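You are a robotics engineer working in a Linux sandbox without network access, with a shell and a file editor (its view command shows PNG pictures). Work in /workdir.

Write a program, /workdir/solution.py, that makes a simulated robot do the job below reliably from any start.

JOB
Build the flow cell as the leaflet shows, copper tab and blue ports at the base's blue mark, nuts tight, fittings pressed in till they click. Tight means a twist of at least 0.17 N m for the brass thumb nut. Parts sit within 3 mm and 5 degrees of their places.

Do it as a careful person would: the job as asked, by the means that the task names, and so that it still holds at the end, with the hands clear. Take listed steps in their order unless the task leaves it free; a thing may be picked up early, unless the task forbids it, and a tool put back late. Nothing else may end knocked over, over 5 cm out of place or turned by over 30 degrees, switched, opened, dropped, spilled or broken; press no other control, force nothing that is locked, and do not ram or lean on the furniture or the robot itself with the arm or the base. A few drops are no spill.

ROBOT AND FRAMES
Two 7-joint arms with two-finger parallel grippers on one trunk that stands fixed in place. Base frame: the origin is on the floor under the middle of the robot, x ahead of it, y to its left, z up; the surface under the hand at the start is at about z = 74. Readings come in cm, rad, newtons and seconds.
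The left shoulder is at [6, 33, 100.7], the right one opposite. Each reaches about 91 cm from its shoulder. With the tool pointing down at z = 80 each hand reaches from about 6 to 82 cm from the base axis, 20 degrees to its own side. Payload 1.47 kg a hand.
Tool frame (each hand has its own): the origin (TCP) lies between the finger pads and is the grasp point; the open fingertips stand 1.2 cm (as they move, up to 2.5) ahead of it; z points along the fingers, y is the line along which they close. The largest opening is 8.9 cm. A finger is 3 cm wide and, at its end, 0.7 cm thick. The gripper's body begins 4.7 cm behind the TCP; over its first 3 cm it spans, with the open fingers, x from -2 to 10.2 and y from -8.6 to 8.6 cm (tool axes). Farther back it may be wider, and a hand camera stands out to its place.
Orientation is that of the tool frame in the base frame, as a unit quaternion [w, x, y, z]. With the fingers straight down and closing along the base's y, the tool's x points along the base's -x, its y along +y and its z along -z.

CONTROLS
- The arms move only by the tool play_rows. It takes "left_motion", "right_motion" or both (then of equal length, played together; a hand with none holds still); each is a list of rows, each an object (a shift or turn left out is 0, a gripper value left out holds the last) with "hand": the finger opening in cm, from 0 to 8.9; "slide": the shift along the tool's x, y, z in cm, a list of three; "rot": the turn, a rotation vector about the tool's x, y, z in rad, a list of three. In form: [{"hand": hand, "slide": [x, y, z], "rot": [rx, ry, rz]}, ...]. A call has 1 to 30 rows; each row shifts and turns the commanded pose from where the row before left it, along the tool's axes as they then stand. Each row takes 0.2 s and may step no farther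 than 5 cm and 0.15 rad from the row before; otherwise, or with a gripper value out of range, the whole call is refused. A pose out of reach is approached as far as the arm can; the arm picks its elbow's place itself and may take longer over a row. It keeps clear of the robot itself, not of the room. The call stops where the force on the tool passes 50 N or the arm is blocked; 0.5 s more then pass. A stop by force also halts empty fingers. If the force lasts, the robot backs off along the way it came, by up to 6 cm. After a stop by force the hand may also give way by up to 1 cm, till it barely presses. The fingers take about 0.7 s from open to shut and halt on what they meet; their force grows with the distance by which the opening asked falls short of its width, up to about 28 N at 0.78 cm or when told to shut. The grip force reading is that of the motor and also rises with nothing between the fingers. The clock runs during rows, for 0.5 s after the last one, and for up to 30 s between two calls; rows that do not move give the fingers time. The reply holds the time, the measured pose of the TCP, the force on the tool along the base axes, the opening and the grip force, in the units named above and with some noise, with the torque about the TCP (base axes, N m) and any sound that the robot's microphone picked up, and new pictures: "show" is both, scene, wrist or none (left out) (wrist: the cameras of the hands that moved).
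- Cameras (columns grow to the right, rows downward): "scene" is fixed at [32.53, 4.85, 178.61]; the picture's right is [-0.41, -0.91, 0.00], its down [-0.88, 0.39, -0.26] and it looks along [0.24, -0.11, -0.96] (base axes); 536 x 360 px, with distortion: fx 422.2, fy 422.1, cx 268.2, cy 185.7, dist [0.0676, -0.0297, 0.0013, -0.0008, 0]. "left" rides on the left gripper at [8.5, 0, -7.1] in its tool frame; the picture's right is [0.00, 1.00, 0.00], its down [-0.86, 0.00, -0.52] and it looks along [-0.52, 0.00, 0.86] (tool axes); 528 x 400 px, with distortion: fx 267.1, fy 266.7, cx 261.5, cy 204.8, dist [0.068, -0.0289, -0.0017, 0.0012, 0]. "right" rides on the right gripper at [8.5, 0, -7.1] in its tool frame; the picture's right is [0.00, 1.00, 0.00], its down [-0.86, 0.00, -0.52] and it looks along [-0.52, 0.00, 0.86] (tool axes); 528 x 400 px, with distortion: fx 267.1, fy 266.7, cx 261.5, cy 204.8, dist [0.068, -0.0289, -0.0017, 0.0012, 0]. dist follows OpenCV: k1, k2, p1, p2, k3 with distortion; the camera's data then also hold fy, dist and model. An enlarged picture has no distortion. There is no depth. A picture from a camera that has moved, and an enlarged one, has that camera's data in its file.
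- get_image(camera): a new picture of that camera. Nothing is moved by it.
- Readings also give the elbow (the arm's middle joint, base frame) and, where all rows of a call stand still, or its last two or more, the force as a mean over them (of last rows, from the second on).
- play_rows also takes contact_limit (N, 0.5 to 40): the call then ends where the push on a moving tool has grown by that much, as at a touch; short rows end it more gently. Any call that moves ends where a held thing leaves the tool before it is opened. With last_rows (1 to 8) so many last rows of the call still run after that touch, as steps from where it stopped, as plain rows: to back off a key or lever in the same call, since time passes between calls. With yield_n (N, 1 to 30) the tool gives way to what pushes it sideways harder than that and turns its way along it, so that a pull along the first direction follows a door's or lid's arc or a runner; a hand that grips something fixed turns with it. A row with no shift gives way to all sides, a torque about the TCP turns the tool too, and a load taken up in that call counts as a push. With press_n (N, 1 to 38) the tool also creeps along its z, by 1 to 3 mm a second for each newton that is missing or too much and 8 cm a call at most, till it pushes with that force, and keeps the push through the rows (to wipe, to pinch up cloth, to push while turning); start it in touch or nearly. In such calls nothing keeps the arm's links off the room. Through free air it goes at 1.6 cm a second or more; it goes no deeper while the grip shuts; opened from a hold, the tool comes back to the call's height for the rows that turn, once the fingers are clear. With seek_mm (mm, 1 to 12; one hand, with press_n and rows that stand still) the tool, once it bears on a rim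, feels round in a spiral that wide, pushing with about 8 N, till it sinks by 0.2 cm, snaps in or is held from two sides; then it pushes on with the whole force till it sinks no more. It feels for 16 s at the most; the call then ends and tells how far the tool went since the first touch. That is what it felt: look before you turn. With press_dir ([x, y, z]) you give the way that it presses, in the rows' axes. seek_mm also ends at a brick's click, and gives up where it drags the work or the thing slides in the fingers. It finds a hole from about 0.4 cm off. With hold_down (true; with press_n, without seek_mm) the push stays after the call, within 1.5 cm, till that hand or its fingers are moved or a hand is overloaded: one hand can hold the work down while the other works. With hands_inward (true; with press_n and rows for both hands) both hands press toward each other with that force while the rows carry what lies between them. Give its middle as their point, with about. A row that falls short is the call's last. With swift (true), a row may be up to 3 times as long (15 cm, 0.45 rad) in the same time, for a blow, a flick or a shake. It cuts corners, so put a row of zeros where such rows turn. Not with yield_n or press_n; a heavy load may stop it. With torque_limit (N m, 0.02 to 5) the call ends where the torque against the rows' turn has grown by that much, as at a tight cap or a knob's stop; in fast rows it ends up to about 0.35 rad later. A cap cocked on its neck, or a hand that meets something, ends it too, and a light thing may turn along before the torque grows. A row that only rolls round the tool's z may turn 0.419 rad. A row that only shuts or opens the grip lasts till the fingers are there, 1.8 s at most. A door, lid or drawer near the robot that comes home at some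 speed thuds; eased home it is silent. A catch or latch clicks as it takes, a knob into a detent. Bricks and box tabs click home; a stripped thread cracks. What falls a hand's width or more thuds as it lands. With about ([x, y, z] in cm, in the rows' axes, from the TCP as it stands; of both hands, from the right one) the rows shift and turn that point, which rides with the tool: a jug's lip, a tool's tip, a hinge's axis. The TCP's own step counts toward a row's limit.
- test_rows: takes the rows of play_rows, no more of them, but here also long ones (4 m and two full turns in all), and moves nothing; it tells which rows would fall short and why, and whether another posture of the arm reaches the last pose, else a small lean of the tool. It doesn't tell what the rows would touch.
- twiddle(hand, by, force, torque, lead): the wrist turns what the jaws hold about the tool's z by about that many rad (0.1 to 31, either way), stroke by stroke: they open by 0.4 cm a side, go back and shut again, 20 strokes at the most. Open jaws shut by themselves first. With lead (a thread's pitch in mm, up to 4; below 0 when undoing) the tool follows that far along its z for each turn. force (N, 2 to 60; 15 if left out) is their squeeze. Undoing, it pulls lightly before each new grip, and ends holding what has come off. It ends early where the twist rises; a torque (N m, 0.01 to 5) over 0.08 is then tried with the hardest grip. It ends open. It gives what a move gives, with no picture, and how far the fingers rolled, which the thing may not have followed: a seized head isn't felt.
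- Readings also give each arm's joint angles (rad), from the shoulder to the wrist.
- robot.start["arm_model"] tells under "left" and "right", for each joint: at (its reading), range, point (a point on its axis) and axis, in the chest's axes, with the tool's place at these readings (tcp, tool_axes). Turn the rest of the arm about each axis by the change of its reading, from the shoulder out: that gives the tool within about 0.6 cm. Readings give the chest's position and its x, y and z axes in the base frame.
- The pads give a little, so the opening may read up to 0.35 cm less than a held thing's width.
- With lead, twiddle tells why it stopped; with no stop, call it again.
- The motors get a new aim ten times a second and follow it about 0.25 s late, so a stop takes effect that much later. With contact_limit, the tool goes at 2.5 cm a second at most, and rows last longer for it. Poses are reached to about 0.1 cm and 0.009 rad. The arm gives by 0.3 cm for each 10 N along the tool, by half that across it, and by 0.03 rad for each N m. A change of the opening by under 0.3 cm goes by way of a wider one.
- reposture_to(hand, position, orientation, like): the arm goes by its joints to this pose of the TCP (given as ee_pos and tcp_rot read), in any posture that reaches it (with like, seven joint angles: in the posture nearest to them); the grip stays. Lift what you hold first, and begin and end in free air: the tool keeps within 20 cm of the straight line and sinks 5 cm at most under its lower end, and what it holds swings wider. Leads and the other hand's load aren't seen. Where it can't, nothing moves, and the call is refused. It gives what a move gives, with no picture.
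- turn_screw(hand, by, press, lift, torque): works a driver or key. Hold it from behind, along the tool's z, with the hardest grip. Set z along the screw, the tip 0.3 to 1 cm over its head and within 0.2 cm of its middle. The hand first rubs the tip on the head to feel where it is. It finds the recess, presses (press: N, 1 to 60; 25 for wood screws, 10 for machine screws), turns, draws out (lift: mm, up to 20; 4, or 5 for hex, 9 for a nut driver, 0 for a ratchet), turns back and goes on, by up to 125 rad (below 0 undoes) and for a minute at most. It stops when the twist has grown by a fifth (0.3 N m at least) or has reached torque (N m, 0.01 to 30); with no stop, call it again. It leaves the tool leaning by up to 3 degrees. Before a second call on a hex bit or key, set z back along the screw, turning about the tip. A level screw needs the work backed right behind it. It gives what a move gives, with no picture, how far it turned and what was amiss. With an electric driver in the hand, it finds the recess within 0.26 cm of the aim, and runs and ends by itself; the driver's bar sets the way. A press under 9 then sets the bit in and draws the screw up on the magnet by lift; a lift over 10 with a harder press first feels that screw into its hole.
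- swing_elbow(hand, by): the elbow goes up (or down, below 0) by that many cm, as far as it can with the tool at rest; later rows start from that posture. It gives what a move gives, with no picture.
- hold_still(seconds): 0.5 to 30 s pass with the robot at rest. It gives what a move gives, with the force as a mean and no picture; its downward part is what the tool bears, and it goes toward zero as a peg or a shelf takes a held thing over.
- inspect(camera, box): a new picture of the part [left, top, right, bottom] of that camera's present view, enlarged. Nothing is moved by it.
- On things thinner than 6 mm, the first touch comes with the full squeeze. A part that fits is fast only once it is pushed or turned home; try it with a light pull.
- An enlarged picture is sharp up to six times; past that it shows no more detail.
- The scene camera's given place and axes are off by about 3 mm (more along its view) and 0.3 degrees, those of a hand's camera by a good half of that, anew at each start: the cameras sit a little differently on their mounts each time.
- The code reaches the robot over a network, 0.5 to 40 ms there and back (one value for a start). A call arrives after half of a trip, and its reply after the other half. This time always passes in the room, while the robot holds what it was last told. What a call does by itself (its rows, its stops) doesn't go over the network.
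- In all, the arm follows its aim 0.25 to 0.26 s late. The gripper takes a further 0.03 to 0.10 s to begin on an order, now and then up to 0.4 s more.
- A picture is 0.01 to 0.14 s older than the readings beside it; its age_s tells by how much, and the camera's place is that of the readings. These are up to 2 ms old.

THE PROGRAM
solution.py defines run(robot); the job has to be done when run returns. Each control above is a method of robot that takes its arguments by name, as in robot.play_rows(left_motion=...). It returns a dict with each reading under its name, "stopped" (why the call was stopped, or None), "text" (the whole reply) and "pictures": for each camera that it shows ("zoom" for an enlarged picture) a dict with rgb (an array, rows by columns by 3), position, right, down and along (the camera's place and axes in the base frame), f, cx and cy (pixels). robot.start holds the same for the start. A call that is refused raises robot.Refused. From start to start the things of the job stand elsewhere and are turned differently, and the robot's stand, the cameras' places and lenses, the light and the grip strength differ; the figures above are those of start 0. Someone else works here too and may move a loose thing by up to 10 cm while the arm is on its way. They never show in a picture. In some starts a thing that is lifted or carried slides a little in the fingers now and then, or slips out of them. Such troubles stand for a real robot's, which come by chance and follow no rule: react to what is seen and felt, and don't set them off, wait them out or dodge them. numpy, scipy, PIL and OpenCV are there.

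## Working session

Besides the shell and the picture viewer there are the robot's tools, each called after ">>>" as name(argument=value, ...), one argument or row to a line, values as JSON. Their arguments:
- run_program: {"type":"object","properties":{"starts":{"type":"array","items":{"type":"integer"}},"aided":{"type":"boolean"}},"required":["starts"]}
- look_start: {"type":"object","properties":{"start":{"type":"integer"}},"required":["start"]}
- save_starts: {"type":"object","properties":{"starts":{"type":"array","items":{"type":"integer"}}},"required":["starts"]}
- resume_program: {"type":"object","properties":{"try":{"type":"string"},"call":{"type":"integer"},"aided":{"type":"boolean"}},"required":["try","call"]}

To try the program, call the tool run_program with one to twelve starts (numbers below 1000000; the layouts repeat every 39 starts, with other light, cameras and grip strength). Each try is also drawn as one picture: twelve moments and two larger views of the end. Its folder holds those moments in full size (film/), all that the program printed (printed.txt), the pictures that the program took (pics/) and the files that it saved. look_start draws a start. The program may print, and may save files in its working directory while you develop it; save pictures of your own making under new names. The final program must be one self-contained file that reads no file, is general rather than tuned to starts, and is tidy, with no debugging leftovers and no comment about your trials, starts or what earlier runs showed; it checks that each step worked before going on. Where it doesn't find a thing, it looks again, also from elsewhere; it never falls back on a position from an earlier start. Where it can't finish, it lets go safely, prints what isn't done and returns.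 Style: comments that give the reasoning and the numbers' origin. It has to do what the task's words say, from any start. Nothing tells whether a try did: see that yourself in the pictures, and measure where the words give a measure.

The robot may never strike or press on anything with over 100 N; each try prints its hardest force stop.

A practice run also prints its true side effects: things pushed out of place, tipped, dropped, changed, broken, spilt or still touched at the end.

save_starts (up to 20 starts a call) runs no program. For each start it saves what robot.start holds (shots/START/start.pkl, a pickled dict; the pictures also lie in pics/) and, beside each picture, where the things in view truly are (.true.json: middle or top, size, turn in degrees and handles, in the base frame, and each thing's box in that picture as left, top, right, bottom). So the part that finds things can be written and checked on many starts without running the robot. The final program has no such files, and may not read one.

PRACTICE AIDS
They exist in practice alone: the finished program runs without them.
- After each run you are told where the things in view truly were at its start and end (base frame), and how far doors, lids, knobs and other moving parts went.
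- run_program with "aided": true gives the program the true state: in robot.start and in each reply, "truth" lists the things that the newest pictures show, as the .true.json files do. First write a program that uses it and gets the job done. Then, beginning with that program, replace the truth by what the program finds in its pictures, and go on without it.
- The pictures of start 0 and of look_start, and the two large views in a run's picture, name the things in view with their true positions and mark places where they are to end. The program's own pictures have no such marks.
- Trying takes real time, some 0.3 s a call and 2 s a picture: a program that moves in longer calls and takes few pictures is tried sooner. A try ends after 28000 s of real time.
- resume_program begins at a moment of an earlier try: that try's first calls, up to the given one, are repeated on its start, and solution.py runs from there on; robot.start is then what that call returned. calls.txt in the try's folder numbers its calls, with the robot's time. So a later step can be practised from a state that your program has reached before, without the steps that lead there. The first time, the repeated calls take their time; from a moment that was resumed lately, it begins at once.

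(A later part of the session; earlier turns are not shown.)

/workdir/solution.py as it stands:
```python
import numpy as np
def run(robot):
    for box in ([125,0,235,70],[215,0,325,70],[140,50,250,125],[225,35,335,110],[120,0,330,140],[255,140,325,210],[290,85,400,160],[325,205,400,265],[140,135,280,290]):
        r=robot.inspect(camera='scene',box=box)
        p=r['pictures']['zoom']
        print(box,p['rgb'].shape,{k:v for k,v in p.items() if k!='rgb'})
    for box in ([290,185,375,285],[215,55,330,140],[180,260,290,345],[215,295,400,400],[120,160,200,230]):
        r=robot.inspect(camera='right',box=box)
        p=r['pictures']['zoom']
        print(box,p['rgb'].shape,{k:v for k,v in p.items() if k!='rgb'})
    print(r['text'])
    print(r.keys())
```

View /workdir/pics/a.png

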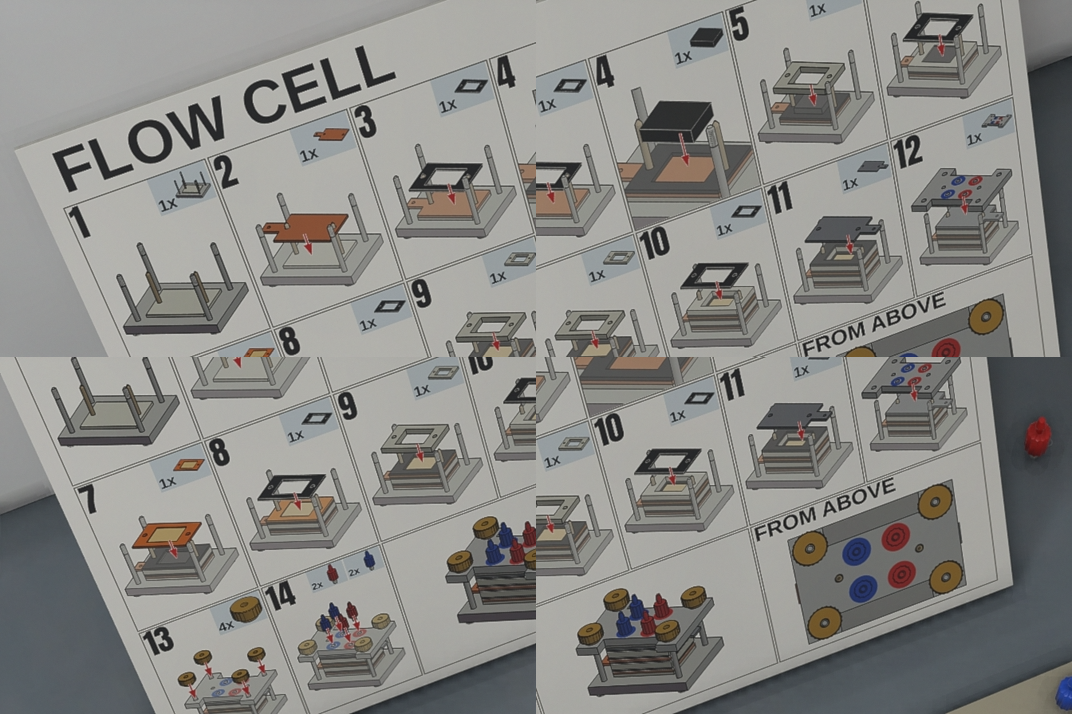

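View /workdir/pics/b.png

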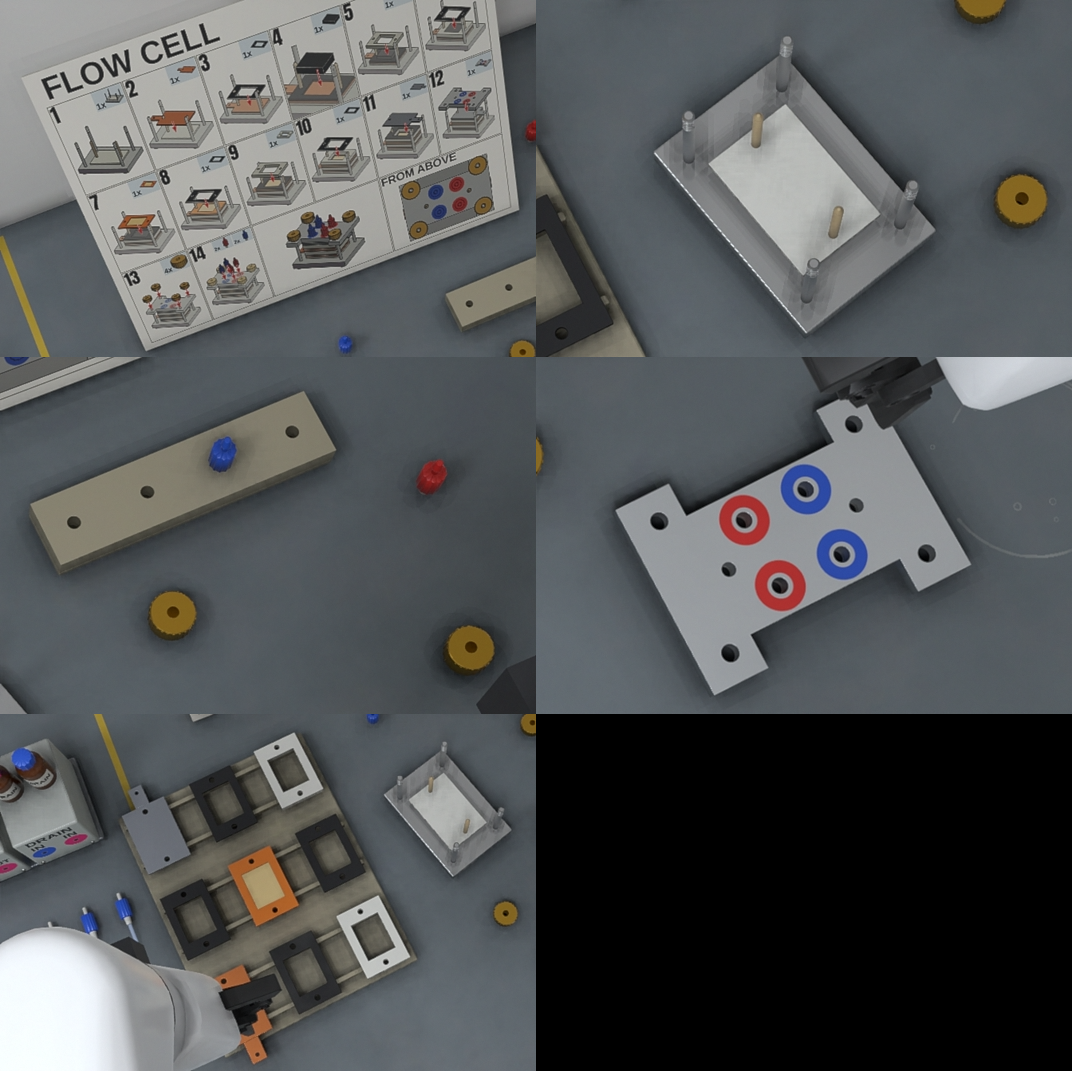

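View /workdir/pics/c.png

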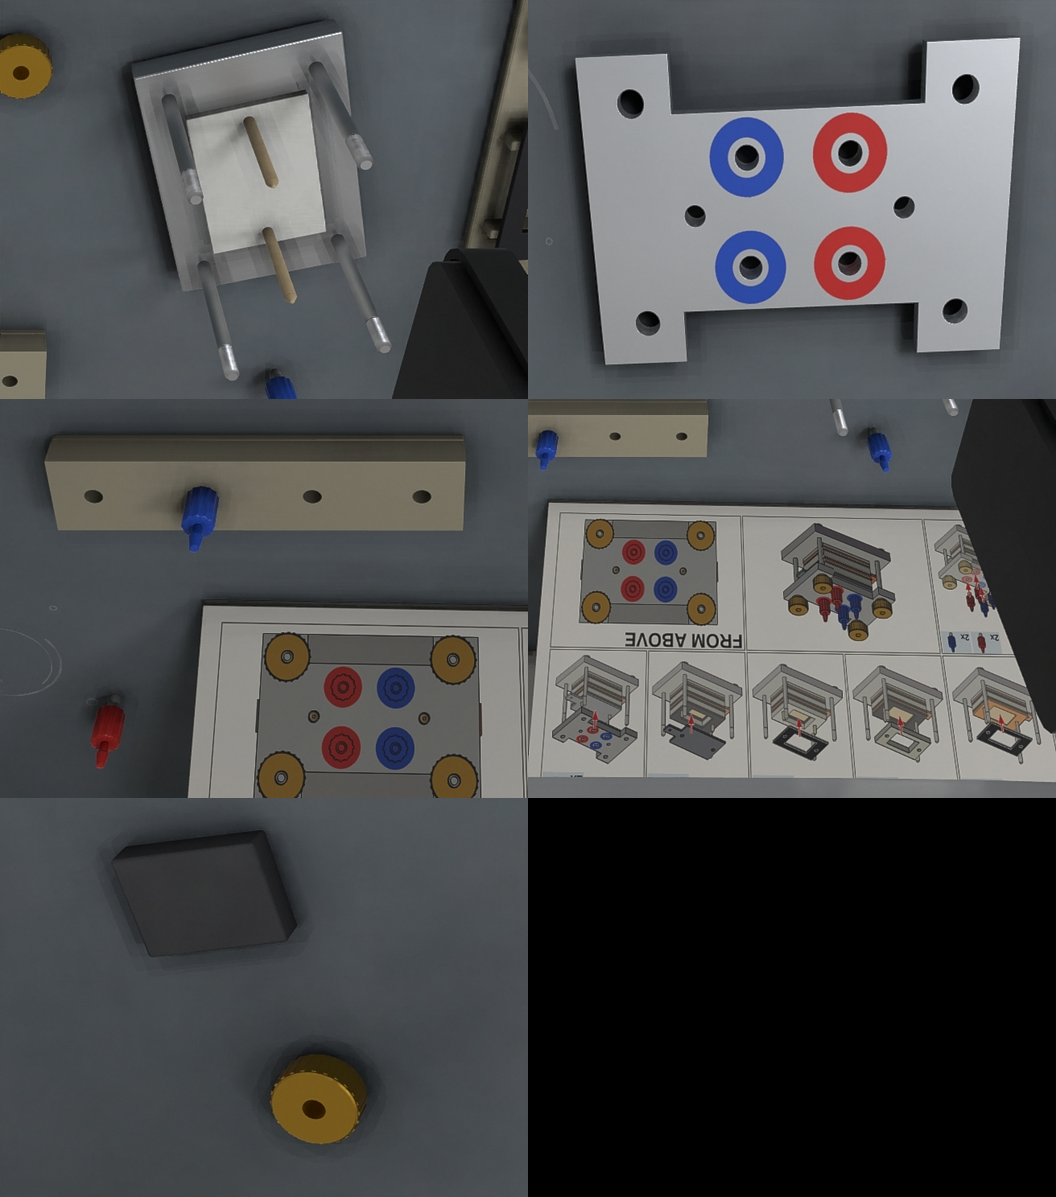

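```bash
cd /workdir; mkdir -p tools; cat > tools/sheet.py <<'E'
import sys
from PIL import Image, ImageDraw
def sheet(fs,name,n=2,scale=1,label=True):
    ims=[Image.open(f).convert('RGB') if isinstance(f,str) else Image.fromarray(f) for f in fs]
    if scale!=1: ims=[i.resize((int(i.width*scale),int(i.height*scale)),Image.LANCZOS) for i in ims]
    W=max(i.width for i in ims);H=max(i.height for i in ims)
    s=Image.new('RGB',(W*n,H*((len(ims)+n-1)//n)))
    for k,i in enumerate(ims):
        if label and isinstance(fs[k],str): ImageDraw.Draw(i).text((2,2),fs[k][-32:],fill=(255,255,0))
        s.paste(i,((k%n)*W,(k//n)*H))
    s.save(name)
if __name__=='__main__':
    sheet(sys.argv[4:],sys.argv[1],int(sys.argv[2]),float(sys.argv[3]))
E
python tools/sheet.py pics/a.png 3 1 shots/{0,1,2,3,4,5,6,7,8}/pics/000_scene.png
python tools/sheet.py pics/b.png 3 1 shots/{9,10,11,12,13,14,15,16,17,18,19}/pics/000_scene.png
python - <<'E'
import json,pickle
for s in range(20):
    t=json.load(open(f'shots/{s}/pics/000_scene.true.json'))['things']
    d=pickle.load(open(f'shots/{s}/start.pkl','rb'))
    print(s,'cam',d['pictures']['scene']['position'],d['pictures']['scene']['rgb'].shape,d['pictures']['scene']['f'],d['pictures']['right']['rgb'].shape,d['pictures']['right']['f'],'chest',d['chest position'])
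    print('   ','; '.join(f"{x['name'].split()[-1][:6]} {x['centre'][0]:.0f},{x['centre'][1]:.0f},{x['foot_top_z'][0]:.1f}@{x['yaw']:.0f}" for x in t))
E
```

```text
0 cam [ 32.53   4.85 178.61] (360, 536, 3) 422.2 (400, 528, 3) 267.1 chest [0.0, -0.01, 100.69]
    base 58,-12,74.0@15; cathod 47,17,75.5@-177; gasket 48,9,75.5@-177; frame 70,2,75.5@3; gasket 59,2,75.5@3; membra 59,10,75.5@3; gasket 69,10,75.5@3; frame 49,1,75.5@-177; gasket 58,18,75.5@3; anode 70,18,75.5@3; pad 49,-41,74.0@-83; plate 38,-22,74.0@92; nut 46,-13,74.0@9; nut 54,-22,74.0@69; nut 64,-25,74.0@36; nut 56,-39,74.0@66
1 cam [ 40.75 -28.25 176.44] (360, 536, 3) 439.3 (400, 528, 3) 267.1 chest [-0.01, -0.0, 100.7]
    base 59,-14,74.0@-47; cathod 50,16,75.5@176; gasket 51,7,75.5@176; frame 71,-2,75.5@-4; gasket 61,-1,75.5@-4; membra 61,7,75.5@-4; gasket 72,6,75.5@-4; frame 51,-1,75.5@176; gasket 62,15,75.5@-4; anode 74,14,75.5@-4; pad 90,-36,74.0@-79; plate 44,-30,74.0@81; nut 74,-16,74.0@48; nut 57,-27,74.0@-164; nut 63,-38,74.0@143; nut 66,-33,74.0@50
2 cam [ 38.47  12.12 169.99] (360, 536, 3) 417.5 (400, 528, 3) 267.1 chest [-0.0, 0.0, 100.72]
    base 66,-10,74.0@18; cathod 51,20,75.5@175; gasket 52,12,75.5@175; frame 72,2,75.5@-5; gasket 61,3,75.5@-5; membra 62,11,75.5@-5; gasket 72,10,75.5@-5; frame 51,4,75.5@175; gasket 63,19,75.5@-5; anode 74,18,75.5@-5; pad 49,-35,74.0@-63; plate 47,-20,74.0@-172; nut 62,-20,74.0@99; nut 58,-26,74.0@88; nut 62,-31,74.0@-1; nut 55,-33,74.0@29
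3 cam [ 36.1  -25.05 175.74] (360, 536, 3) 443.5 (400, 528, 3) 267.1 chest [0.0, 0.0, 100.7]
    base 52,-13,74.0@10; cathod 51,20,75.5@174; gasket 52,12,75.5@174; frame 72,2,75.5@-6; gasket 61,3,75.5@-6; membra 62,11,75.5@-6; gasket 72,10,75.5@-6; frame 51,4,75.5@174; gasket 63,19,75.5@-6; anode 74,18,75.5@-6; pad 52,-42,74.0@22; plate 40,-32,74.0@81; nut 64,-12,74.0@-94; nut 62,-21,74.0@83; nut 59,-32,74.0@100; nut 52,-34,74.0@31
4 cam [ 34.88 -10.11 174.11] (360, 536, 3) 471.5 (400, 528, 3) 267.1 chest [0.0, -0.01, 100.72]
    base 56,-8,74.0@-89; cathod 51,20,75.5@-180; gasket 52,12,75.5@-180; frame 73,4,75.5@0; gasket 63,4,75.5@0; membra 63,12,75.5@0; gasket 73,12,75.5@0; frame 52,4,75.5@-180; gasket 63,20,75.5@0; anode 74,20,75.5@0; pad 58,-32,74.0@-36; plate 39,-9,74.0@-56; nut 64,-17,74.0@76; nut 52,-28,74.0@86; nut 67,-42,74.0@88; nut 53,-38,74.0@-168
5 cam [ 36.12  19.76 173.5 ] (360, 536, 3) 427.7 (400, 528, 3) 267.1 chest [-0.01, -0.01, 100.7]
    base 52,-10,74.0@167; cathod 43,24,75.5@176; gasket 44,16,75.5@176; frame 64,6,75.5@-4; gasket 54,7,75.5@-4; membra 54,15,75.5@-4; gasket 64,14,75.5@-4; frame 43,8,75.5@176; gasket 55,23,75.5@-4; anode 66,22,75.5@-4; pad 56,-37,74.0@177; plate 51,-25,74.0@-112; nut 70,-14,74.0@-78; nut 61,-23,74.0@69; nut 60,-32,74.0@104; nut 64,-37,74.0@2
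6 cam [  7.5   82.54 157.87] (360, 536, 3) 487.1 (400, 528, 3) 267.1 chest [-0.0, 0.02, 100.7]
    base 68,-6,74.0@-179; cathod 48,19,75.5@-174; gasket 50,11,75.5@-174; frame 72,5,75.5@6; gasket 61,4,75.5@6; membra 60,12,75.5@6; gasket 71,13,75.5@6; frame 51,3,75.5@-174; gasket 60,20,75.5@6; anode 71,21,75.5@6; pad 57,-6,74.0@-75; plate 46,-29,74.0@26; nut 56,-17,74.0@126; nut 58,-24,74.0@71; nut 58,-32,74.0@79; nut 62,-38,74.0@-57
7 cam [ 37.11 -30.11 172.43] (360, 536, 3) 367.0 (400, 528, 3) 267.1 chest [-0.01, -0.0, 100.68]
    base 53,-11,74.0@-144; cathod 46,18,75.5@-179; gasket 47,10,75.5@-179; frame 68,2,75.5@1; gasket 58,2,75.5@1; membra 58,10,75.5@1; gasket 68,10,75.5@1; frame 47,2,75.5@-179; gasket 57,18,75.5@1; anode 69,18,75.5@1; pad 40,-41,74.0@100; plate 45,-28,74.0@136; nut 68,-8,74.0@11; nut 66,-22,74.0@-164; nut 64,-40,74.0@93; nut 56,-41,74.0@-74
8 cam [ 35.83 -27.07 176.5 ] (360, 536, 3) 432.2 (400, 528, 3) 267.1 chest [0.01, 0.01, 100.7]
    base 68,-9,74.0@-144; cathod 43,23,75.5@175; gasket 44,15,75.5@175; frame 64,6,75.5@-5; gasket 54,6,75.5@-5; membra 54,14,75.5@-5; gasket 65,14,75.5@-5; frame 43,7,75.5@175; gasket 55,22,75.5@-5; anode 66,21,75.5@-5; pad 51,-42,74.0@103; plate 38,-17,74.0@88; nut 52,-22,74.0@81; nut 60,-31,74.0@51; nut 62,-38,74.0@82; nut 48,-32,74.0@61
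9 cam [ 36.84  19.77 170.9 ] (360, 536, 3) 409.4 (400, 528, 3) 267.1 chest [-0.02, 0.01, 100.7]
    base 56,-9,74.0@47; cathod 52,23,75.5@178; gasket 53,15,75.5@178; frame 73,6,75.5@-2; gasket 63,6,75.5@-2; membra 63,14,75.5@-2; gasket 73,14,75.5@-2; frame 52,7,75.5@178; gasket 63,22,75.5@-2; anode 75,22,75.5@-2; pad 72,-11,74.0@66; plate 39,-12,74.0@-125; nut 53,-21,74.0@106; nut 58,-21,74.0@-63; nut 64,-25,74.0@52; nut 51,-31,74.0@142
10 cam [ 38.    -0.22 177.45] (360, 536, 3) 462.4 (400, 528, 3) 267.1 chest [-0.0, -0.0, 100.68]
    base 64,-9,74.0@162; cathod 50,23,75.5@175; gasket 50,15,75.5@175; frame 70,5,75.5@-5; gasket 60,6,75.5@-5; membra 61,14,75.5@-5; gasket 71,13,75.5@-5; frame 50,7,75.5@175; gasket 62,22,75.5@-5; anode 73,21,75.5@-5; pad 45,-28,74.0@149; plate 44,-15,74.0@-139; nut 55,-22,74.0@-59; nut 52,-30,74.0@89; nut 64,-27,74.0@177; nut 55,-34,74.0@32
11 cam [  8.71  64.39 106.66] (360, 536, 3) 487.1 (400, 528, 3) 267.1 chest [-0.01, 0.01, 100.67]
    base 67,-9,74.0@157; cathod 47,21,75.5@-176; gasket 49,13,75.5@-176; frame 70,7,75.5@4; gasket 60,6,75.5@4; membra 59,14,75.5@4; gasket 70,15,75.5@4; frame 50,5,75.5@-176; gasket 59,22,75.5@4; anode 70,23,75.5@4; pad 50,-28,74.0@-15; plate 49,-9,74.0@105; nut 54,-23,74.0@19; nut 62,-22,74.0@57; nut 56,-29,74.0@-106; nut 56,-41,74.0@100
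12 cam [ 40.73 -40.81 175.19] (360, 536, 3) 448.2 (400, 528, 3) 267.1 chest [0.0, 0.0, 100.68]
    base 62,-21,74.0@-91; cathod 46,8,75.5@-167; gasket 48,0,75.5@-167; frame 70,-3,75.5@13; gasket 60,-5,75.5@13; membra 59,3,75.5@13; gasket 69,5,75.5@13; frame 50,-7,75.5@-167; gasket 57,10,75.5@13; anode 68,13,75.5@13; pad 53,-43,74.0@46; plate 45,-24,74.0@-68; nut 69,-30,74.0@4; nut 63,-32,74.0@79; nut 67,-37,74.0@98; nut 82,-44,74.0@67
13 cam [ 35.07   0.81 179.32] (360, 536, 3) 476.5 (400, 528, 3) 267.1 chest [0.0, -0.0, 100.7]
    base 61,-11,74.0@26; cathod 50,22,75.5@170; gasket 50,14,75.5@170; frame 69,3,75.5@-10; gasket 59,5,75.5@-10; membra 60,12,75.5@-10; gasket 70,11,75.5@-10; frame 48,7,75.5@170; gasket 62,20,75.5@-10; anode 73,18,75.5@-10; pad 41,-34,74.0@46; plate 40,-17,74.0@83; nut 51,-26,74.0@155; nut 60,-24,74.0@128; nut 58,-34,74.0@53; nut 57,-44,74.0@25
14 cam [ 39.91  18.24 173.62] (360, 536, 3) 474.1 (400, 528, 3) 267.1 chest [-0.01, -0.01, 100.7]
    base 59,-13,74.0@-117; cathod 43,16,75.5@-166; gasket 46,8,75.5@-166; frame 68,5,75.5@14; gasket 58,3,75.5@14; membra 56,11,75.5@14; gasket 66,13,75.5@14; frame 48,0,75.5@-166; gasket 54,18,75.5@14; anode 66,21,75.5@14; pad 39,-43,74.0@-83; plate 40,-17,74.0@-166; nut 71,-10,74.0@-18; nut 54,-27,74.0@46; nut 66,-35,74.0@-169; nut 49,-35,74.0@-154
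15 cam [ 43.33  21.46 173.24] (360, 536, 3) 404.5 (400, 528, 3) 267.1 chest [-0.01, 0.0, 100.7]
    base 61,-13,74.0@-93; cathod 53,22,75.5@173; gasket 54,14,75.5@173; frame 73,4,75.5@-7; gasket 63,5,75.5@-7; membra 64,13,75.5@-7; gasket 74,12,75.5@-7; frame 52,6,75.5@173; gasket 65,21,75.5@-7; anode 76,20,75.5@-7; pad 54,-43,74.0@-96; plate 40,-23,74.0@-130; nut 58,-4,74.0@-141; nut 58,-26,74.0@64; nut 70,-32,74.0@-159; nut 63,-36,74.0@96
16 cam [ 27.58  -6.57 172.84] (360, 536, 3) 487.1 (400, 528, 3) 267.1 chest [-0.01, -0.01, 100.69]
    base 64,-21,74.0@144; cathod 50,10,75.5@-180; gasket 51,2,75.5@-180; frame 72,-6,75.5@0; gasket 62,-6,75.5@0; membra 62,2,75.5@0; gasket 72,2,75.5@0; frame 51,-6,75.5@-180; gasket 62,10,75.5@0; anode 73,10,75.5@0; pad 54,-35,74.0@-52; plate 41,-27,74.0@61; nut 60,-35,74.0@130; nut 57,-44,74.0@88; nut 41,-41,74.0@29; nut 74,-51,74.0@147
17 cam [ 39.22   4.18 174.92] (360, 536, 3) 422.5 (400, 528, 3) 267.1 chest [-0.0, 0.0, 100.71]
    base 54,-11,74.0@-12; cathod 44,19,75.5@-179; gasket 45,11,75.5@-179; frame 66,4,75.5@1; gasket 55,4,75.5@1; membra 55,12,75.5@1; gasket 66,12,75.5@1; frame 45,3,75.5@-179; gasket 55,20,75.5@1; anode 67,20,75.5@1; pad 64,-37,74.0@-124; plate 36,-21,74.0@179; nut 74,-5,74.0@73; nut 54,-23,74.0@-63; nut 64,-22,74.0@25; nut 58,-43,74.0@154
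18 cam [ 20.9  -21.72 212.12] (360, 536, 3) 487.1 (400, 528, 3) 267.1 chest [-0.0, 0.01, 100.7]
    base 54,-11,74.0@4; cathod 55,18,75.5@177; gasket 56,10,75.5@177; frame 76,1,75.5@-3; gasket 66,1,75.5@-3; membra 66,9,75.5@-3; gasket 76,9,75.5@-3; frame 55,2,75.5@177; gasket 66,17,75.5@-3; anode 78,17,75.5@-3; pad 52,-41,74.0@9; plate 45,-27,74.0@150; nut 77,-13,74.0@-58; nut 63,-25,74.0@15; nut 67,-41,74.0@71; nut 76,-50,74.0@64
19 cam [ 32.74 -29.32 175.38] (360, 536, 3) 487.1 (400, 528, 3) 267.1 chest [0.0, 0.01, 100.7]
    base 57,-15,74.0@-9; cathod 43,22,75.5@173; gasket 44,14,75.5@173; frame 63,4,75.5@-7; gasket 53,5,75.5@-7; membra 54,13,75.5@-7; gasket 64,12,75.5@-7; frame 43,6,75.5@173; gasket 55,21,75.5@-7; anode 66,20,75.5@-7; pad 39,-30,74.0@80; plate 40,-14,74.0@-105; nut 64,-5,74.0@-171; nut 62,-29,74.0@-30; nut 45,-27,74.0@55; nut 53,-34,74.0@124
```

View /workdir/pics/a.png

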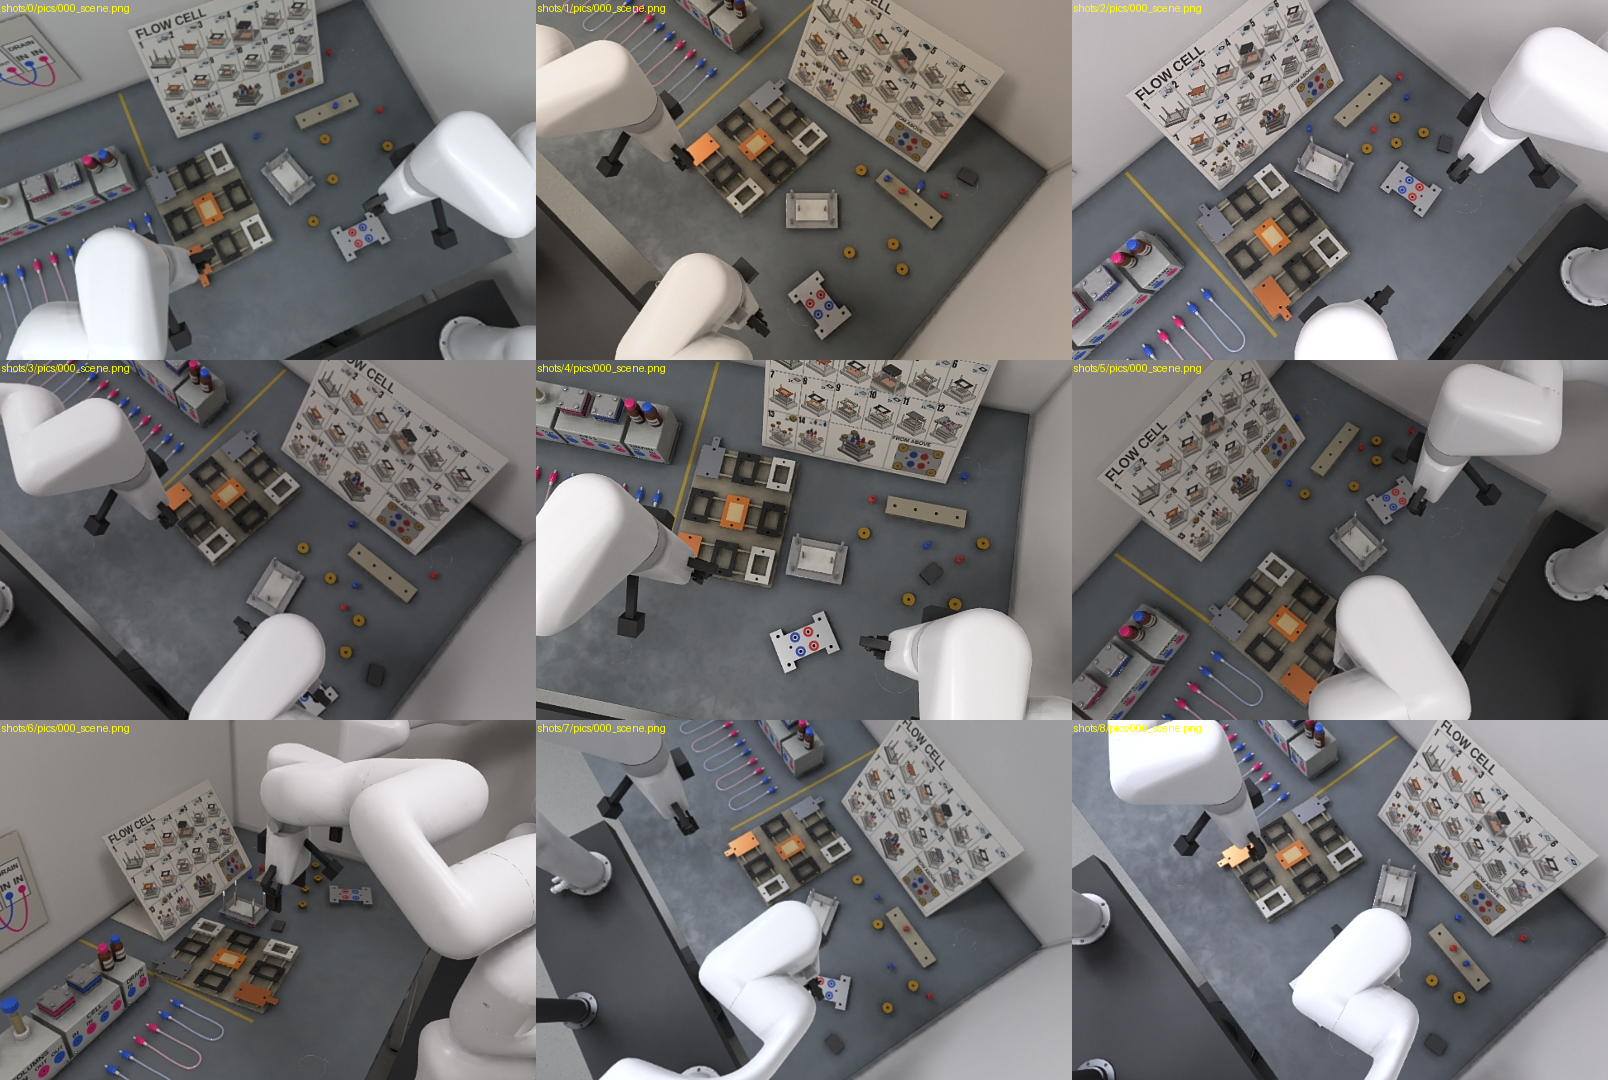

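View /workdir/pics/b.png

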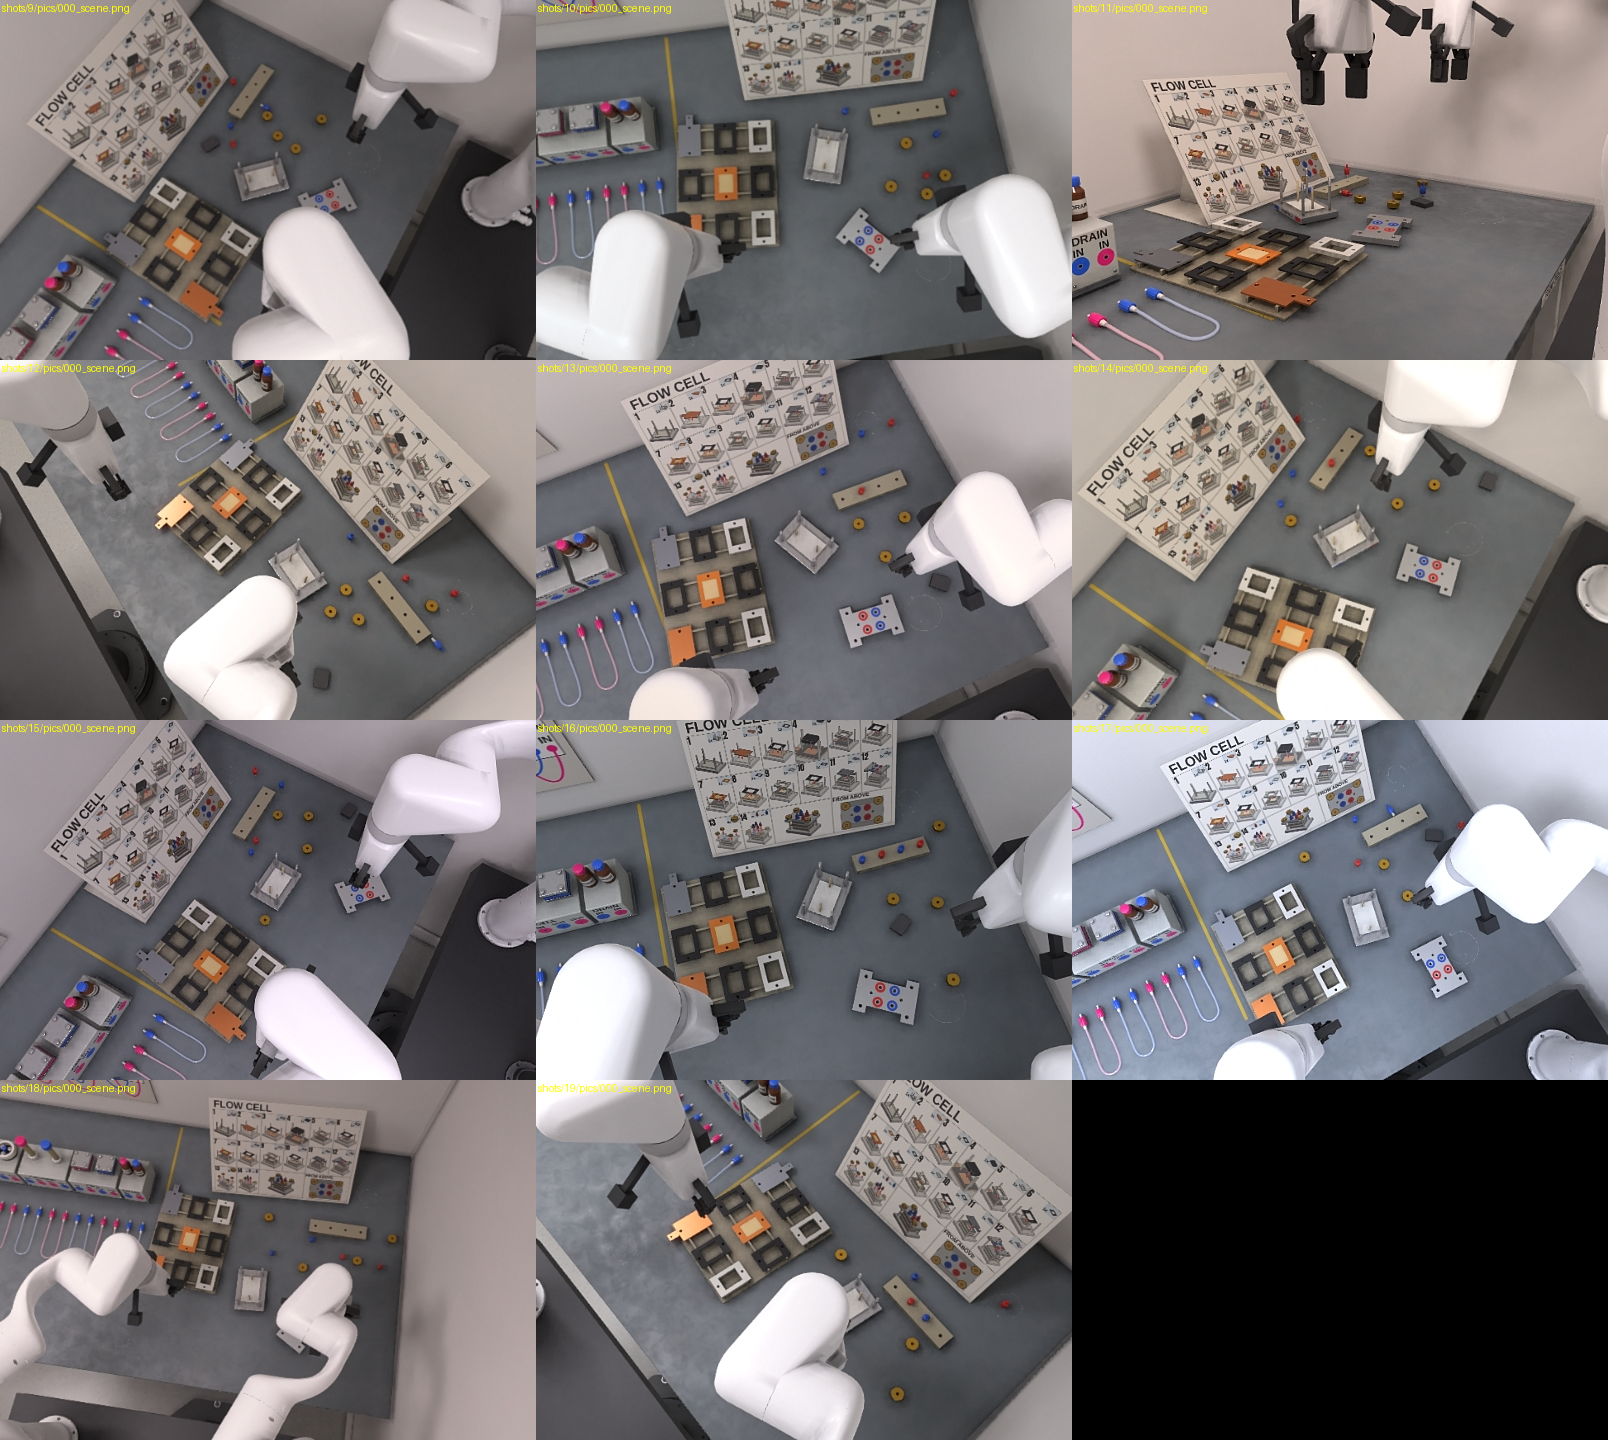

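```bash
cd /workdir; mkdir -p dev; cat > dev/lib0.py <<'E'
import numpy as np, cv2, pickle, time
from scipy.spatial.transform import Rotation as Rot

def qmat(q):
    return Rot.from_quat([q[1],q[2],q[3],q[0]]).as_matrix()
def matq(R):
    x,y,z,w=Rot.from_matrix(R).as_quat(); return [float(w),float(x),float(y),float(z)]
def Rz(a): return Rot.from_rotvec([0,0,a]).as_matrix()
DOWN=np.diag([-1.,1,-1])
def down(yaw=0,pitch=0):
    return Rz(yaw)@DOWN@Rot.from_rotvec([0,pitch,0]).as_matrix()
CAM_PITCH=np.arctan2(0.5168,0.8561)
class Bot:
    def __init__(s,robot):
        s.r=robot; s.last=dict(robot.start); s.n=0; s.log=[]
    def take(s,r):
        s.last.update({k:v for k,v in r.items() if k!='pictures'}); return r
    def pose(s,h):
        return np.array(s.last[h+'_ee_pos'],float),qmat(s.last[h+'_tcp_rot'])
    def rows(s,p0,R0,p1,R1,step=4.0,turn=0.14,hand=None):
        rv=Rot.from_matrix(R0.T@R1).as_rotvec()
        n=max(1,int(np.ceil(np.linalg.norm(p1-p0)/step)),int(np.ceil(np.linalg.norm(rv)/turn)))
        out=[];R=R0
        for i in range(n):
            row={'slide':[float(v) for v in R.T@(p1-p0)/n],'rot':[float(v) for v in rv/n]}
            if hand is not None: row['hand']=hand
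            out.append(row); R=R@Rot.from_rotvec(rv/n).as_matrix()
        return out
    def play(s,h,rows,**k):
        for i in range(0,len(rows),30):
            r=s.take(s.r.play_rows(**{h+'_motion':rows[i:i+30]},**k))
            if r['stopped']: print('STOP',r['stopped']); break
        return r
    def go(s,h,p,R=None,step=4.0,turn=0.14,hand=None,**k):
        p0,R0=s.pose(h)
        if R is None: R=R0
        r=s.play(h,s.rows(p0,R0,np.array(p,float),R,step,turn,hand),**k)
        p1,R1=s.pose(h)
        print('go',h,np.round(p,2),'err',np.round(p1-p,3),np.round(Rot.from_matrix(R.T@R1).as_rotvec(),4),'q',s.last[h+'_joint angles'],'F',s.last[h+'_wrist_force'],'t',s.last['t'])
        return r
    def pic(s,h,name=None):
        r=s.r.get_image(camera=h); p=r['pictures'][h]; s.save(p,name,h); return p
    def zoom(s,h,box,name=None):
        r=s.r.inspect(camera=h,box=[int(b) for b in box]); p=r['pictures']['zoom']; s.save(p,name,h); return p
    def save(s,p,name,h):
        if name:
            d=dict(p)
            if h!='scene': d['tcp']=s.pose(h)
            pickle.dump(d,open(name+'.pkl','wb'))
def project(p,X):
    d=np.asarray(X,float)-p['position']
    x=d@p['right']/(d@p['along']); y=d@p['down']/(d@p['along'])
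    if 'dist' in p:
        k1,k2,p1,p2,k3=p['dist']; r2=x*x+y*y; g=1+k1*r2+k2*r2*r2+k3*r2**3
        x,y=x*g+2*p1*x*y+p2*(r2+2*x*x),y*g+p1*(r2+2*y*y)+2*p2*x*y
    return np.stack([p['cx']+p['f']*x,p['cy']+p.get('fy',p['f'])*y],-1)
def zoom_at(b,h,pic,X,half,name=None):
    u=project(pic,X); d=(np.asarray(X)-pic['position'])@pic['along']
    w=max(44,pic['f']*half/d); hh=w*400/528
    return b.zoom(h,[max(0,u[0]-w),max(0,u[1]-hh),min(528,u[0]+w),min(400,u[1]+hh)],name)
def look_pose(X,dist,yaw,pitch):
    """tool pose whose camera looks at X"""
    R=down(yaw,pitch)
    along=R@np.array([-0.5168,0,0.8561])
    cam=np.asarray(X,float)-dist*along
    return cam-R@np.array([8.5,0,-7.1]),R
E
cat > dev/e1.py <<'E'
def run(robot):
    b=Bot(robot); t0=time.time()
    h='right'
    B=np.array([58.4,-12,76.])
    b.go('left',[35,35,105])
    y=np.radians(15)
    for k,(yaw,pitch,dist) in enumerate([(y,CAM_PITCH,28),(y,0,24),(y+1.57,0,24),(y-1.57,0,24),(y,-0.45,26)]):
        p,R=look_pose(B,dist,yaw,pitch)
        r=b.go(h,p,R)
        if k==0: print(r['text']); print(r.keys())
        pic=b.pic(h,f'base{k}f'); zoom_at(b,h,pic,B+[0,0,1],10,f'base{k}z')
        print('real',time.time()-t0)
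    p,R=look_pose([37.9,-22.1,75.4],22,0,CAM_PITCH); b.go(h,p+[0,0,8],R); b.go(h,p,R)
    pic=b.pic(h,'endf'); zoom_at(b,h,pic,[37.9,-22.1,75.4],7,'endz')
    p,R=look_pose([62,-25,74],50,0,CAM_PITCH); b.go(h,p,R)
    pic=b.pic(h,'over')
    b.pic('scene')
E
cat dev/lib0.py dev/e1.py > solution.py
```

```text
(no output)
```

>>> run_program(
  starts=[0],
  aided=true,
)

```text
start 0: the program ran to its end; ended at 19 s after 23 calls; force stops 0; side effects: none; picture: runs/004_start0/film.png
truly, at the start (base frame, cm): cell base middle [58.4, -12.0, 78.2], turned 15.0 degrees; copper cathode middle [46.8, 16.8, 75.6], turned -177.0 degrees; black gasket middle [48.5, 8.9, 75.6], turned -177.0 degrees; white flow frame middle [69.7, 2.1, 75.9], turned 3.0 degrees; black gasket middle [59.4, 1.5, 75.6], turned 3.0 degrees; orange membrane middle [58.9, 9.5, 75.6], turned 3.0 degrees; black gasket middle [69.3, 10.1, 75.6], turned 3.0 degrees; white flow frame middle [49.0, 0.9, 75.9], turned -177.0 degrees; black gasket middle [58.4, 17.5, 75.6], turned 3.0 degrees; titanium anode middle [70.0, 18.2, 75.6], turned 3.0 degrees; carbon felt pad middle [49.4, -41.2, 74.5], turned -83.0 degrees; cell end plate middle [37.9, -22.1, 74.7], turned 92.0 degrees; brass thumb nut middle [45.7, -13.1, 74.8], turned 9.0 degrees; brass thumb nut middle [53.5, -22.2, 74.8], turned 69.0 degrees; brass thumb nut middle [64.1, -25.1, 74.8], turned 36.0 degrees; brass thumb nut middle [55.8, -39.1, 74.8], turned 66.0 degrees
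truly, at the end (base frame, cm): cell base middle [58.4, -12.0, 78.2], turned 15.0 degrees; copper cathode middle [46.8, 16.8, 75.6], turned -177.0 degrees; black gasket middle [48.5, 8.9, 75.6], turned -177.0 degrees; white flow frame middle [69.7, 2.1, 75.9], turned 3.0 degrees; black gasket middle [59.4, 1.5, 75.6], turned 3.0 degrees; orange membrane middle [58.9, 9.5, 75.6], turned 3.0 degrees; black gasket middle [69.3, 10.1, 75.6], turned 3.0 degrees; white flow frame middle [49.0, 0.9, 75.9], turned -177.0 degrees; black gasket middle [58.4, 17.5, 75.6], turned 3.0 degrees; titanium anode middle [70.0, 18.2, 75.6], turned 3.0 degrees; carbon felt pad middle [49.4, -41.2, 74.5], turned -83.0 degrees; cell end plate middle [37.9, -22.1, 74.7], turned 92.0 degrees; brass thumb nut middle [45.7, -13.1, 74.8], turned 9.0 degrees; brass thumb nut middle [53.5, -22.2, 74.8], turned 69.0 degrees; brass thumb nut middle [64.1, -25.1, 74.8], turned 36.0 degrees; brass thumb nut middle [55.8, -39.1, 74.8], turned 66.0 degrees
 -0.143, 0.522, 0.159, 2.082, -3.047]
right_elbow: [31.89, -23.63, 111.54]
right hand out of reach, approached as far as the arm can: row 8 (row 8: joint 7 at its end (1 is at the shoulder); short by 3.1 cm and 0.07 rad)
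right joints allow a turn about the tool's z of: [6.109, 0.0]
chest position: [0.0, -0.01, 100.69]
chest axes: [[1.0, 0.0, 0.0], [0.0, 1.0, 0.0], [0.0, 0.0, 1.0]]
dict_keys(['stopped', 'text', 't', 'left_ee_pos', 'left_tcp_rot', 'left_wrist_force', 'left_ft_torque', 'left_width', 'left_grip_force', 'left_joint angles', 'left_elbow', 'right_ee_pos', 'right_tcp_rot', 'right_wrist_force', 'right_ft_torque', 'right_width', 'right_grip_force', 'right_joint angles', 'right_elbow', 'right hand out of reach, approached as far as the arm can', "right joints allow a turn about the tool's z of", 'chest position', 'chest axes', 'truth', 'pictures'])
real 4.234259843826294
go right [ 54.63 -13.01  89.45] err [ 0.05  -0.27  -0.256] [ 0.0012  0.0062 -0.0011] q [0.18, 0.271, 0.223, 1.93, -0.073, 0.955, -2.965] F [-0.1, 0.2, 0.4] t 5.7
real 6.788412809371948
go right [ 59.41 -15.77  89.45] err [-2.287  1.301 -0.066] [ 0.0045 -0.0009  0.8034] q [-0.644, 1.578, 1.915, 1.747, -1.518, 1.908, -3.06] F [0.5, -0.1, -0.1] t 7.6
real 9.732155561447144
go right [57.39 -8.23 89.45] err [-0.057  0.121 -0.176] [ 0.006  -0.0021  0.0016] q [-0.475, 1.511, 1.857, 1.614, -1.492, 1.859, -0.674] F [-0.2, 0.5, 0.6] t 11.7
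real 13.84244441986084
STOP stopped in row 7 (right hand): the arm was blocked (upper arm on something outside); the commanded pose is now the measured one
go right [ 47.74 -14.86  87.5 ] err [5.563 4.177 1.058] [0.2132 0.2096 0.9125] q [-0.681, 1.527, 1.854, 2.005, -1.614, 1.805, -1.161] F [-0.2, -0.3, 1.2] t 13.5
real 16.348259449005127
STOP stopped in row 2 (right hand): the arm was blocked; the commanded pose is now the measured one
go right [ 41.51 -22.1   94.93] err [10.852 12.72  -6.209] [-0.1842 -0.6958  0.615 ] q [-0.648, 1.513, 1.854, 1.986, -1.574, 1.806, -1.185] F [-0.4, 0.6, 0.1] t 15.2
STOP stopped in row 2 (right hand): the arm was blocked (upper arm on something outside); the commanded pose is now the measured one
go right [ 41.51 -22.1   86.93] err [ 9.872 13.09   1.541] [-0.1685 -0.6513  0.5666] q [-0.644, 1.517, 1.852, 1.981, -1.532, 1.803, -1.225] F [-0.1, 0.0, 0.0] t 16.9
go right [ 65.61 -25.   113.53] err [-4.558  5.    -7.929] [-0.055  -0.2076  0.1825] q [-0.002, 1.103, 1.745, 0.323, -1.365, 2.354, -2.459] F [-0.5, -0.2, -1.0] t 19.2
```

```bash
cd /workdir; cat runs/004_start0/printed.txt | head -50; ls runs/004_start0 runs/004_start0/pics; python tools/sheet.py pics/a.png 2 1.3 runs/004_start0/pics/*zoom.png
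```

```text
go left [ 35  35 105] err [ 0.05  0.01 -0.11] [ 0.002  0.    -0.002] q [0.508, -0.724, -0.408, 2.365, -0.267, 1.463, -2.915] F [-1.1, -0.6, 0.7] t 1.8
go right [ 61.88 -11.07  93.53] err [-2.545 -1.444  1.591] [-0.0103 -0.0646  0.0302] q [0.384, 1.018, -0.143, 0.522, 0.159, 2.082, -3.047] F [0.7, 0.5, -0.3] t 4.1
t: 4.1
left_ee_pos: [35.05, 35.05, 104.91]
left_tcp_rot: [0.0, -0.001, 1.0, 0.0]
left_wrist_force: [0.4, 1.3, -0.1]
left_ft_torque: [-0.02, 0.0, 0.01]
left_width: 8.86
left_grip_force: 0.2
left_joint angles: [0.508, -0.724, -0.408, 2.365, -0.267, 1.463, -2.916]
left_elbow: [-6.82, 42.34, 125.99]
right_ee_pos: [59.34, -12.51, 95.12]
right_tcp_rot: [-0.235, -0.111, 0.965, -0.03]
right_wrist_force: [0.7, 0.5, -0.3]
right_ft_torque: [-0.02, 0.0, 0.04]
right_width: 8.91
right_grip_force: 0.1
right_joint angles: [0.384, 1.018, -0.143, 0.522, 0.159, 2.082, -3.047]
right_elbow: [31.89, -23.63, 111.54]
right hand out of reach, approached as far as the arm can: row 8 (row 8: joint 7 at its end (1 is at the shoulder); short by 3.1 cm and 0.07 rad)
right joints allow a turn about the tool's z of: [6.109, 0.0]
chest position: [0.0, -0.01, 100.69]
chest axes: [[1.0, 0.0, 0.0], [0.0, 1.0, 0.0], [0.0, 0.0, 1.0]]
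dict_keys(['stopped', 'text', 't', 'left_ee_pos', 'left_tcp_rot', 'left_wrist_force', 'left_ft_torque', 'left_width', 'left_grip_force', 'left_joint angles', 'left_elbow', 'right_ee_pos', 'right_tcp_rot', 'right_wrist_force', 'right_ft_torque', 'right_width', 'right_grip_force', 'right_joint angles', 'right_elbow', 'right hand out of reach, approached as far as the arm can', "right joints allow a turn about the tool's z of", 'chest position', 'chest axes', 'truth', 'pictures'])
real 4.234259843826294
go right [ 54.63 -13.01  89.45] err [ 0.05  -0.27  -0.256] [ 0.0012  0.0062 -0.0011] q [0.18, 0.271, 0.223, 1.93, -0.073, 0.955, -2.965] F [-0.1, 0.2, 0.4] t 5.7
real 6.788412809371948
go right [ 59.41 -15.77  89.45] err [-2.287  1.301 -0.066] [ 0.0045 -0.0009  0.8034] q [-0.644, 1.578, 1.915, 1.747, -1.518, 1.908, -3.06] F [0.5, -0.1, -0.1] t 7.6
real 9.732155561447144
go right [57.39 -8.23 89.45] err [-0.057  0.121 -0.176] [ 0.006  -0.0021  0.0016] q [-0.475, 1.511, 1.857, 1.614, -1.492, 1.859, -0.674] F [-0.2, 0.5, 0.6] t 11.7
real 13.84244441986084
STOP stopped in row 7 (right hand): the arm was blocked (upper arm on something outside); the commanded pose is now the measured one
go right [ 47.74 -14.86  87.5 ] err [5.563 4.177 1.058] [0.2132 0.2096 0.9125] q [-0.681, 1.527, 1.854, 2.005, -1.614, 1.805, -1.161] F [-0.2, -0.3, 1.2] t 13.5
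real 16.348259449005127
STOP stopped in row 2 (right hand): the arm was blocked; the commanded pose is now the measured one
go right [ 41.51 -22.1   94.93] err [10.852 12.72  -6.209] [-0.1842 -0.6958  0.615 ] q [-0.648, 1.513, 1.854, 1.986, -1.574, 1.806, -1.185] F [-0.4, 0.6, 0.1] t 15.2
STOP stopped in row 2 (right hand): the arm was blocked (upper arm on something outside); the commanded pose is now the measured one
go right [ 41.51 -22.1   86.93] err [ 9.872 13.09   1.541] [-0.1685 -0.6513  0.5666] q [-0.644, 1.517, 1.852, 1.981, -1.532, 1.803, -1.225] F [-0.1, 0.0, 0.0] t 16.9
go right [ 65.61 -25.   113.53] err [-4.558  5.    -7.929] [-0.055  -0.2076  0.1825] q [-0.002, 1.103, 1.745, 0.323, -1.365, 2.354, -2.459] F [-0.5, -0.2, -1.0] t 19.2
runs/004_start0:
base0f.pkl
base0z.pkl
base1f.pkl
base1z.pkl
base2f.pkl
base2z.pkl
base3f.pkl
base3z.pkl
base4f.pkl
base4z.pkl
calls.txt
endf.pkl
endz.pkl
film
film.png
over.pkl
pics
printed.txt
solution.py

runs/004_start0/pics:
000_left.json
000_left.png
000_right.json
000_right.png
000_scene.json
000_scene.png
003_right.json
003_right.png
004_zoom.json
004_zoom.png
007_right.json
007_right.png
008_zoom.json
008_zoom.png
010_right.json
010_right.png
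011_zoom.json
011_zoom.png
014_right.json
014_right.png
015_zoom.json
015_zoom.png
017_right.json
017_right.png
018_zoom.json
018_zoom.png
022_right.json
022_right.png
023_zoom.json
023_zoom.png
025_right.json
025_right.png
026_scene.json
026_scene.png
```

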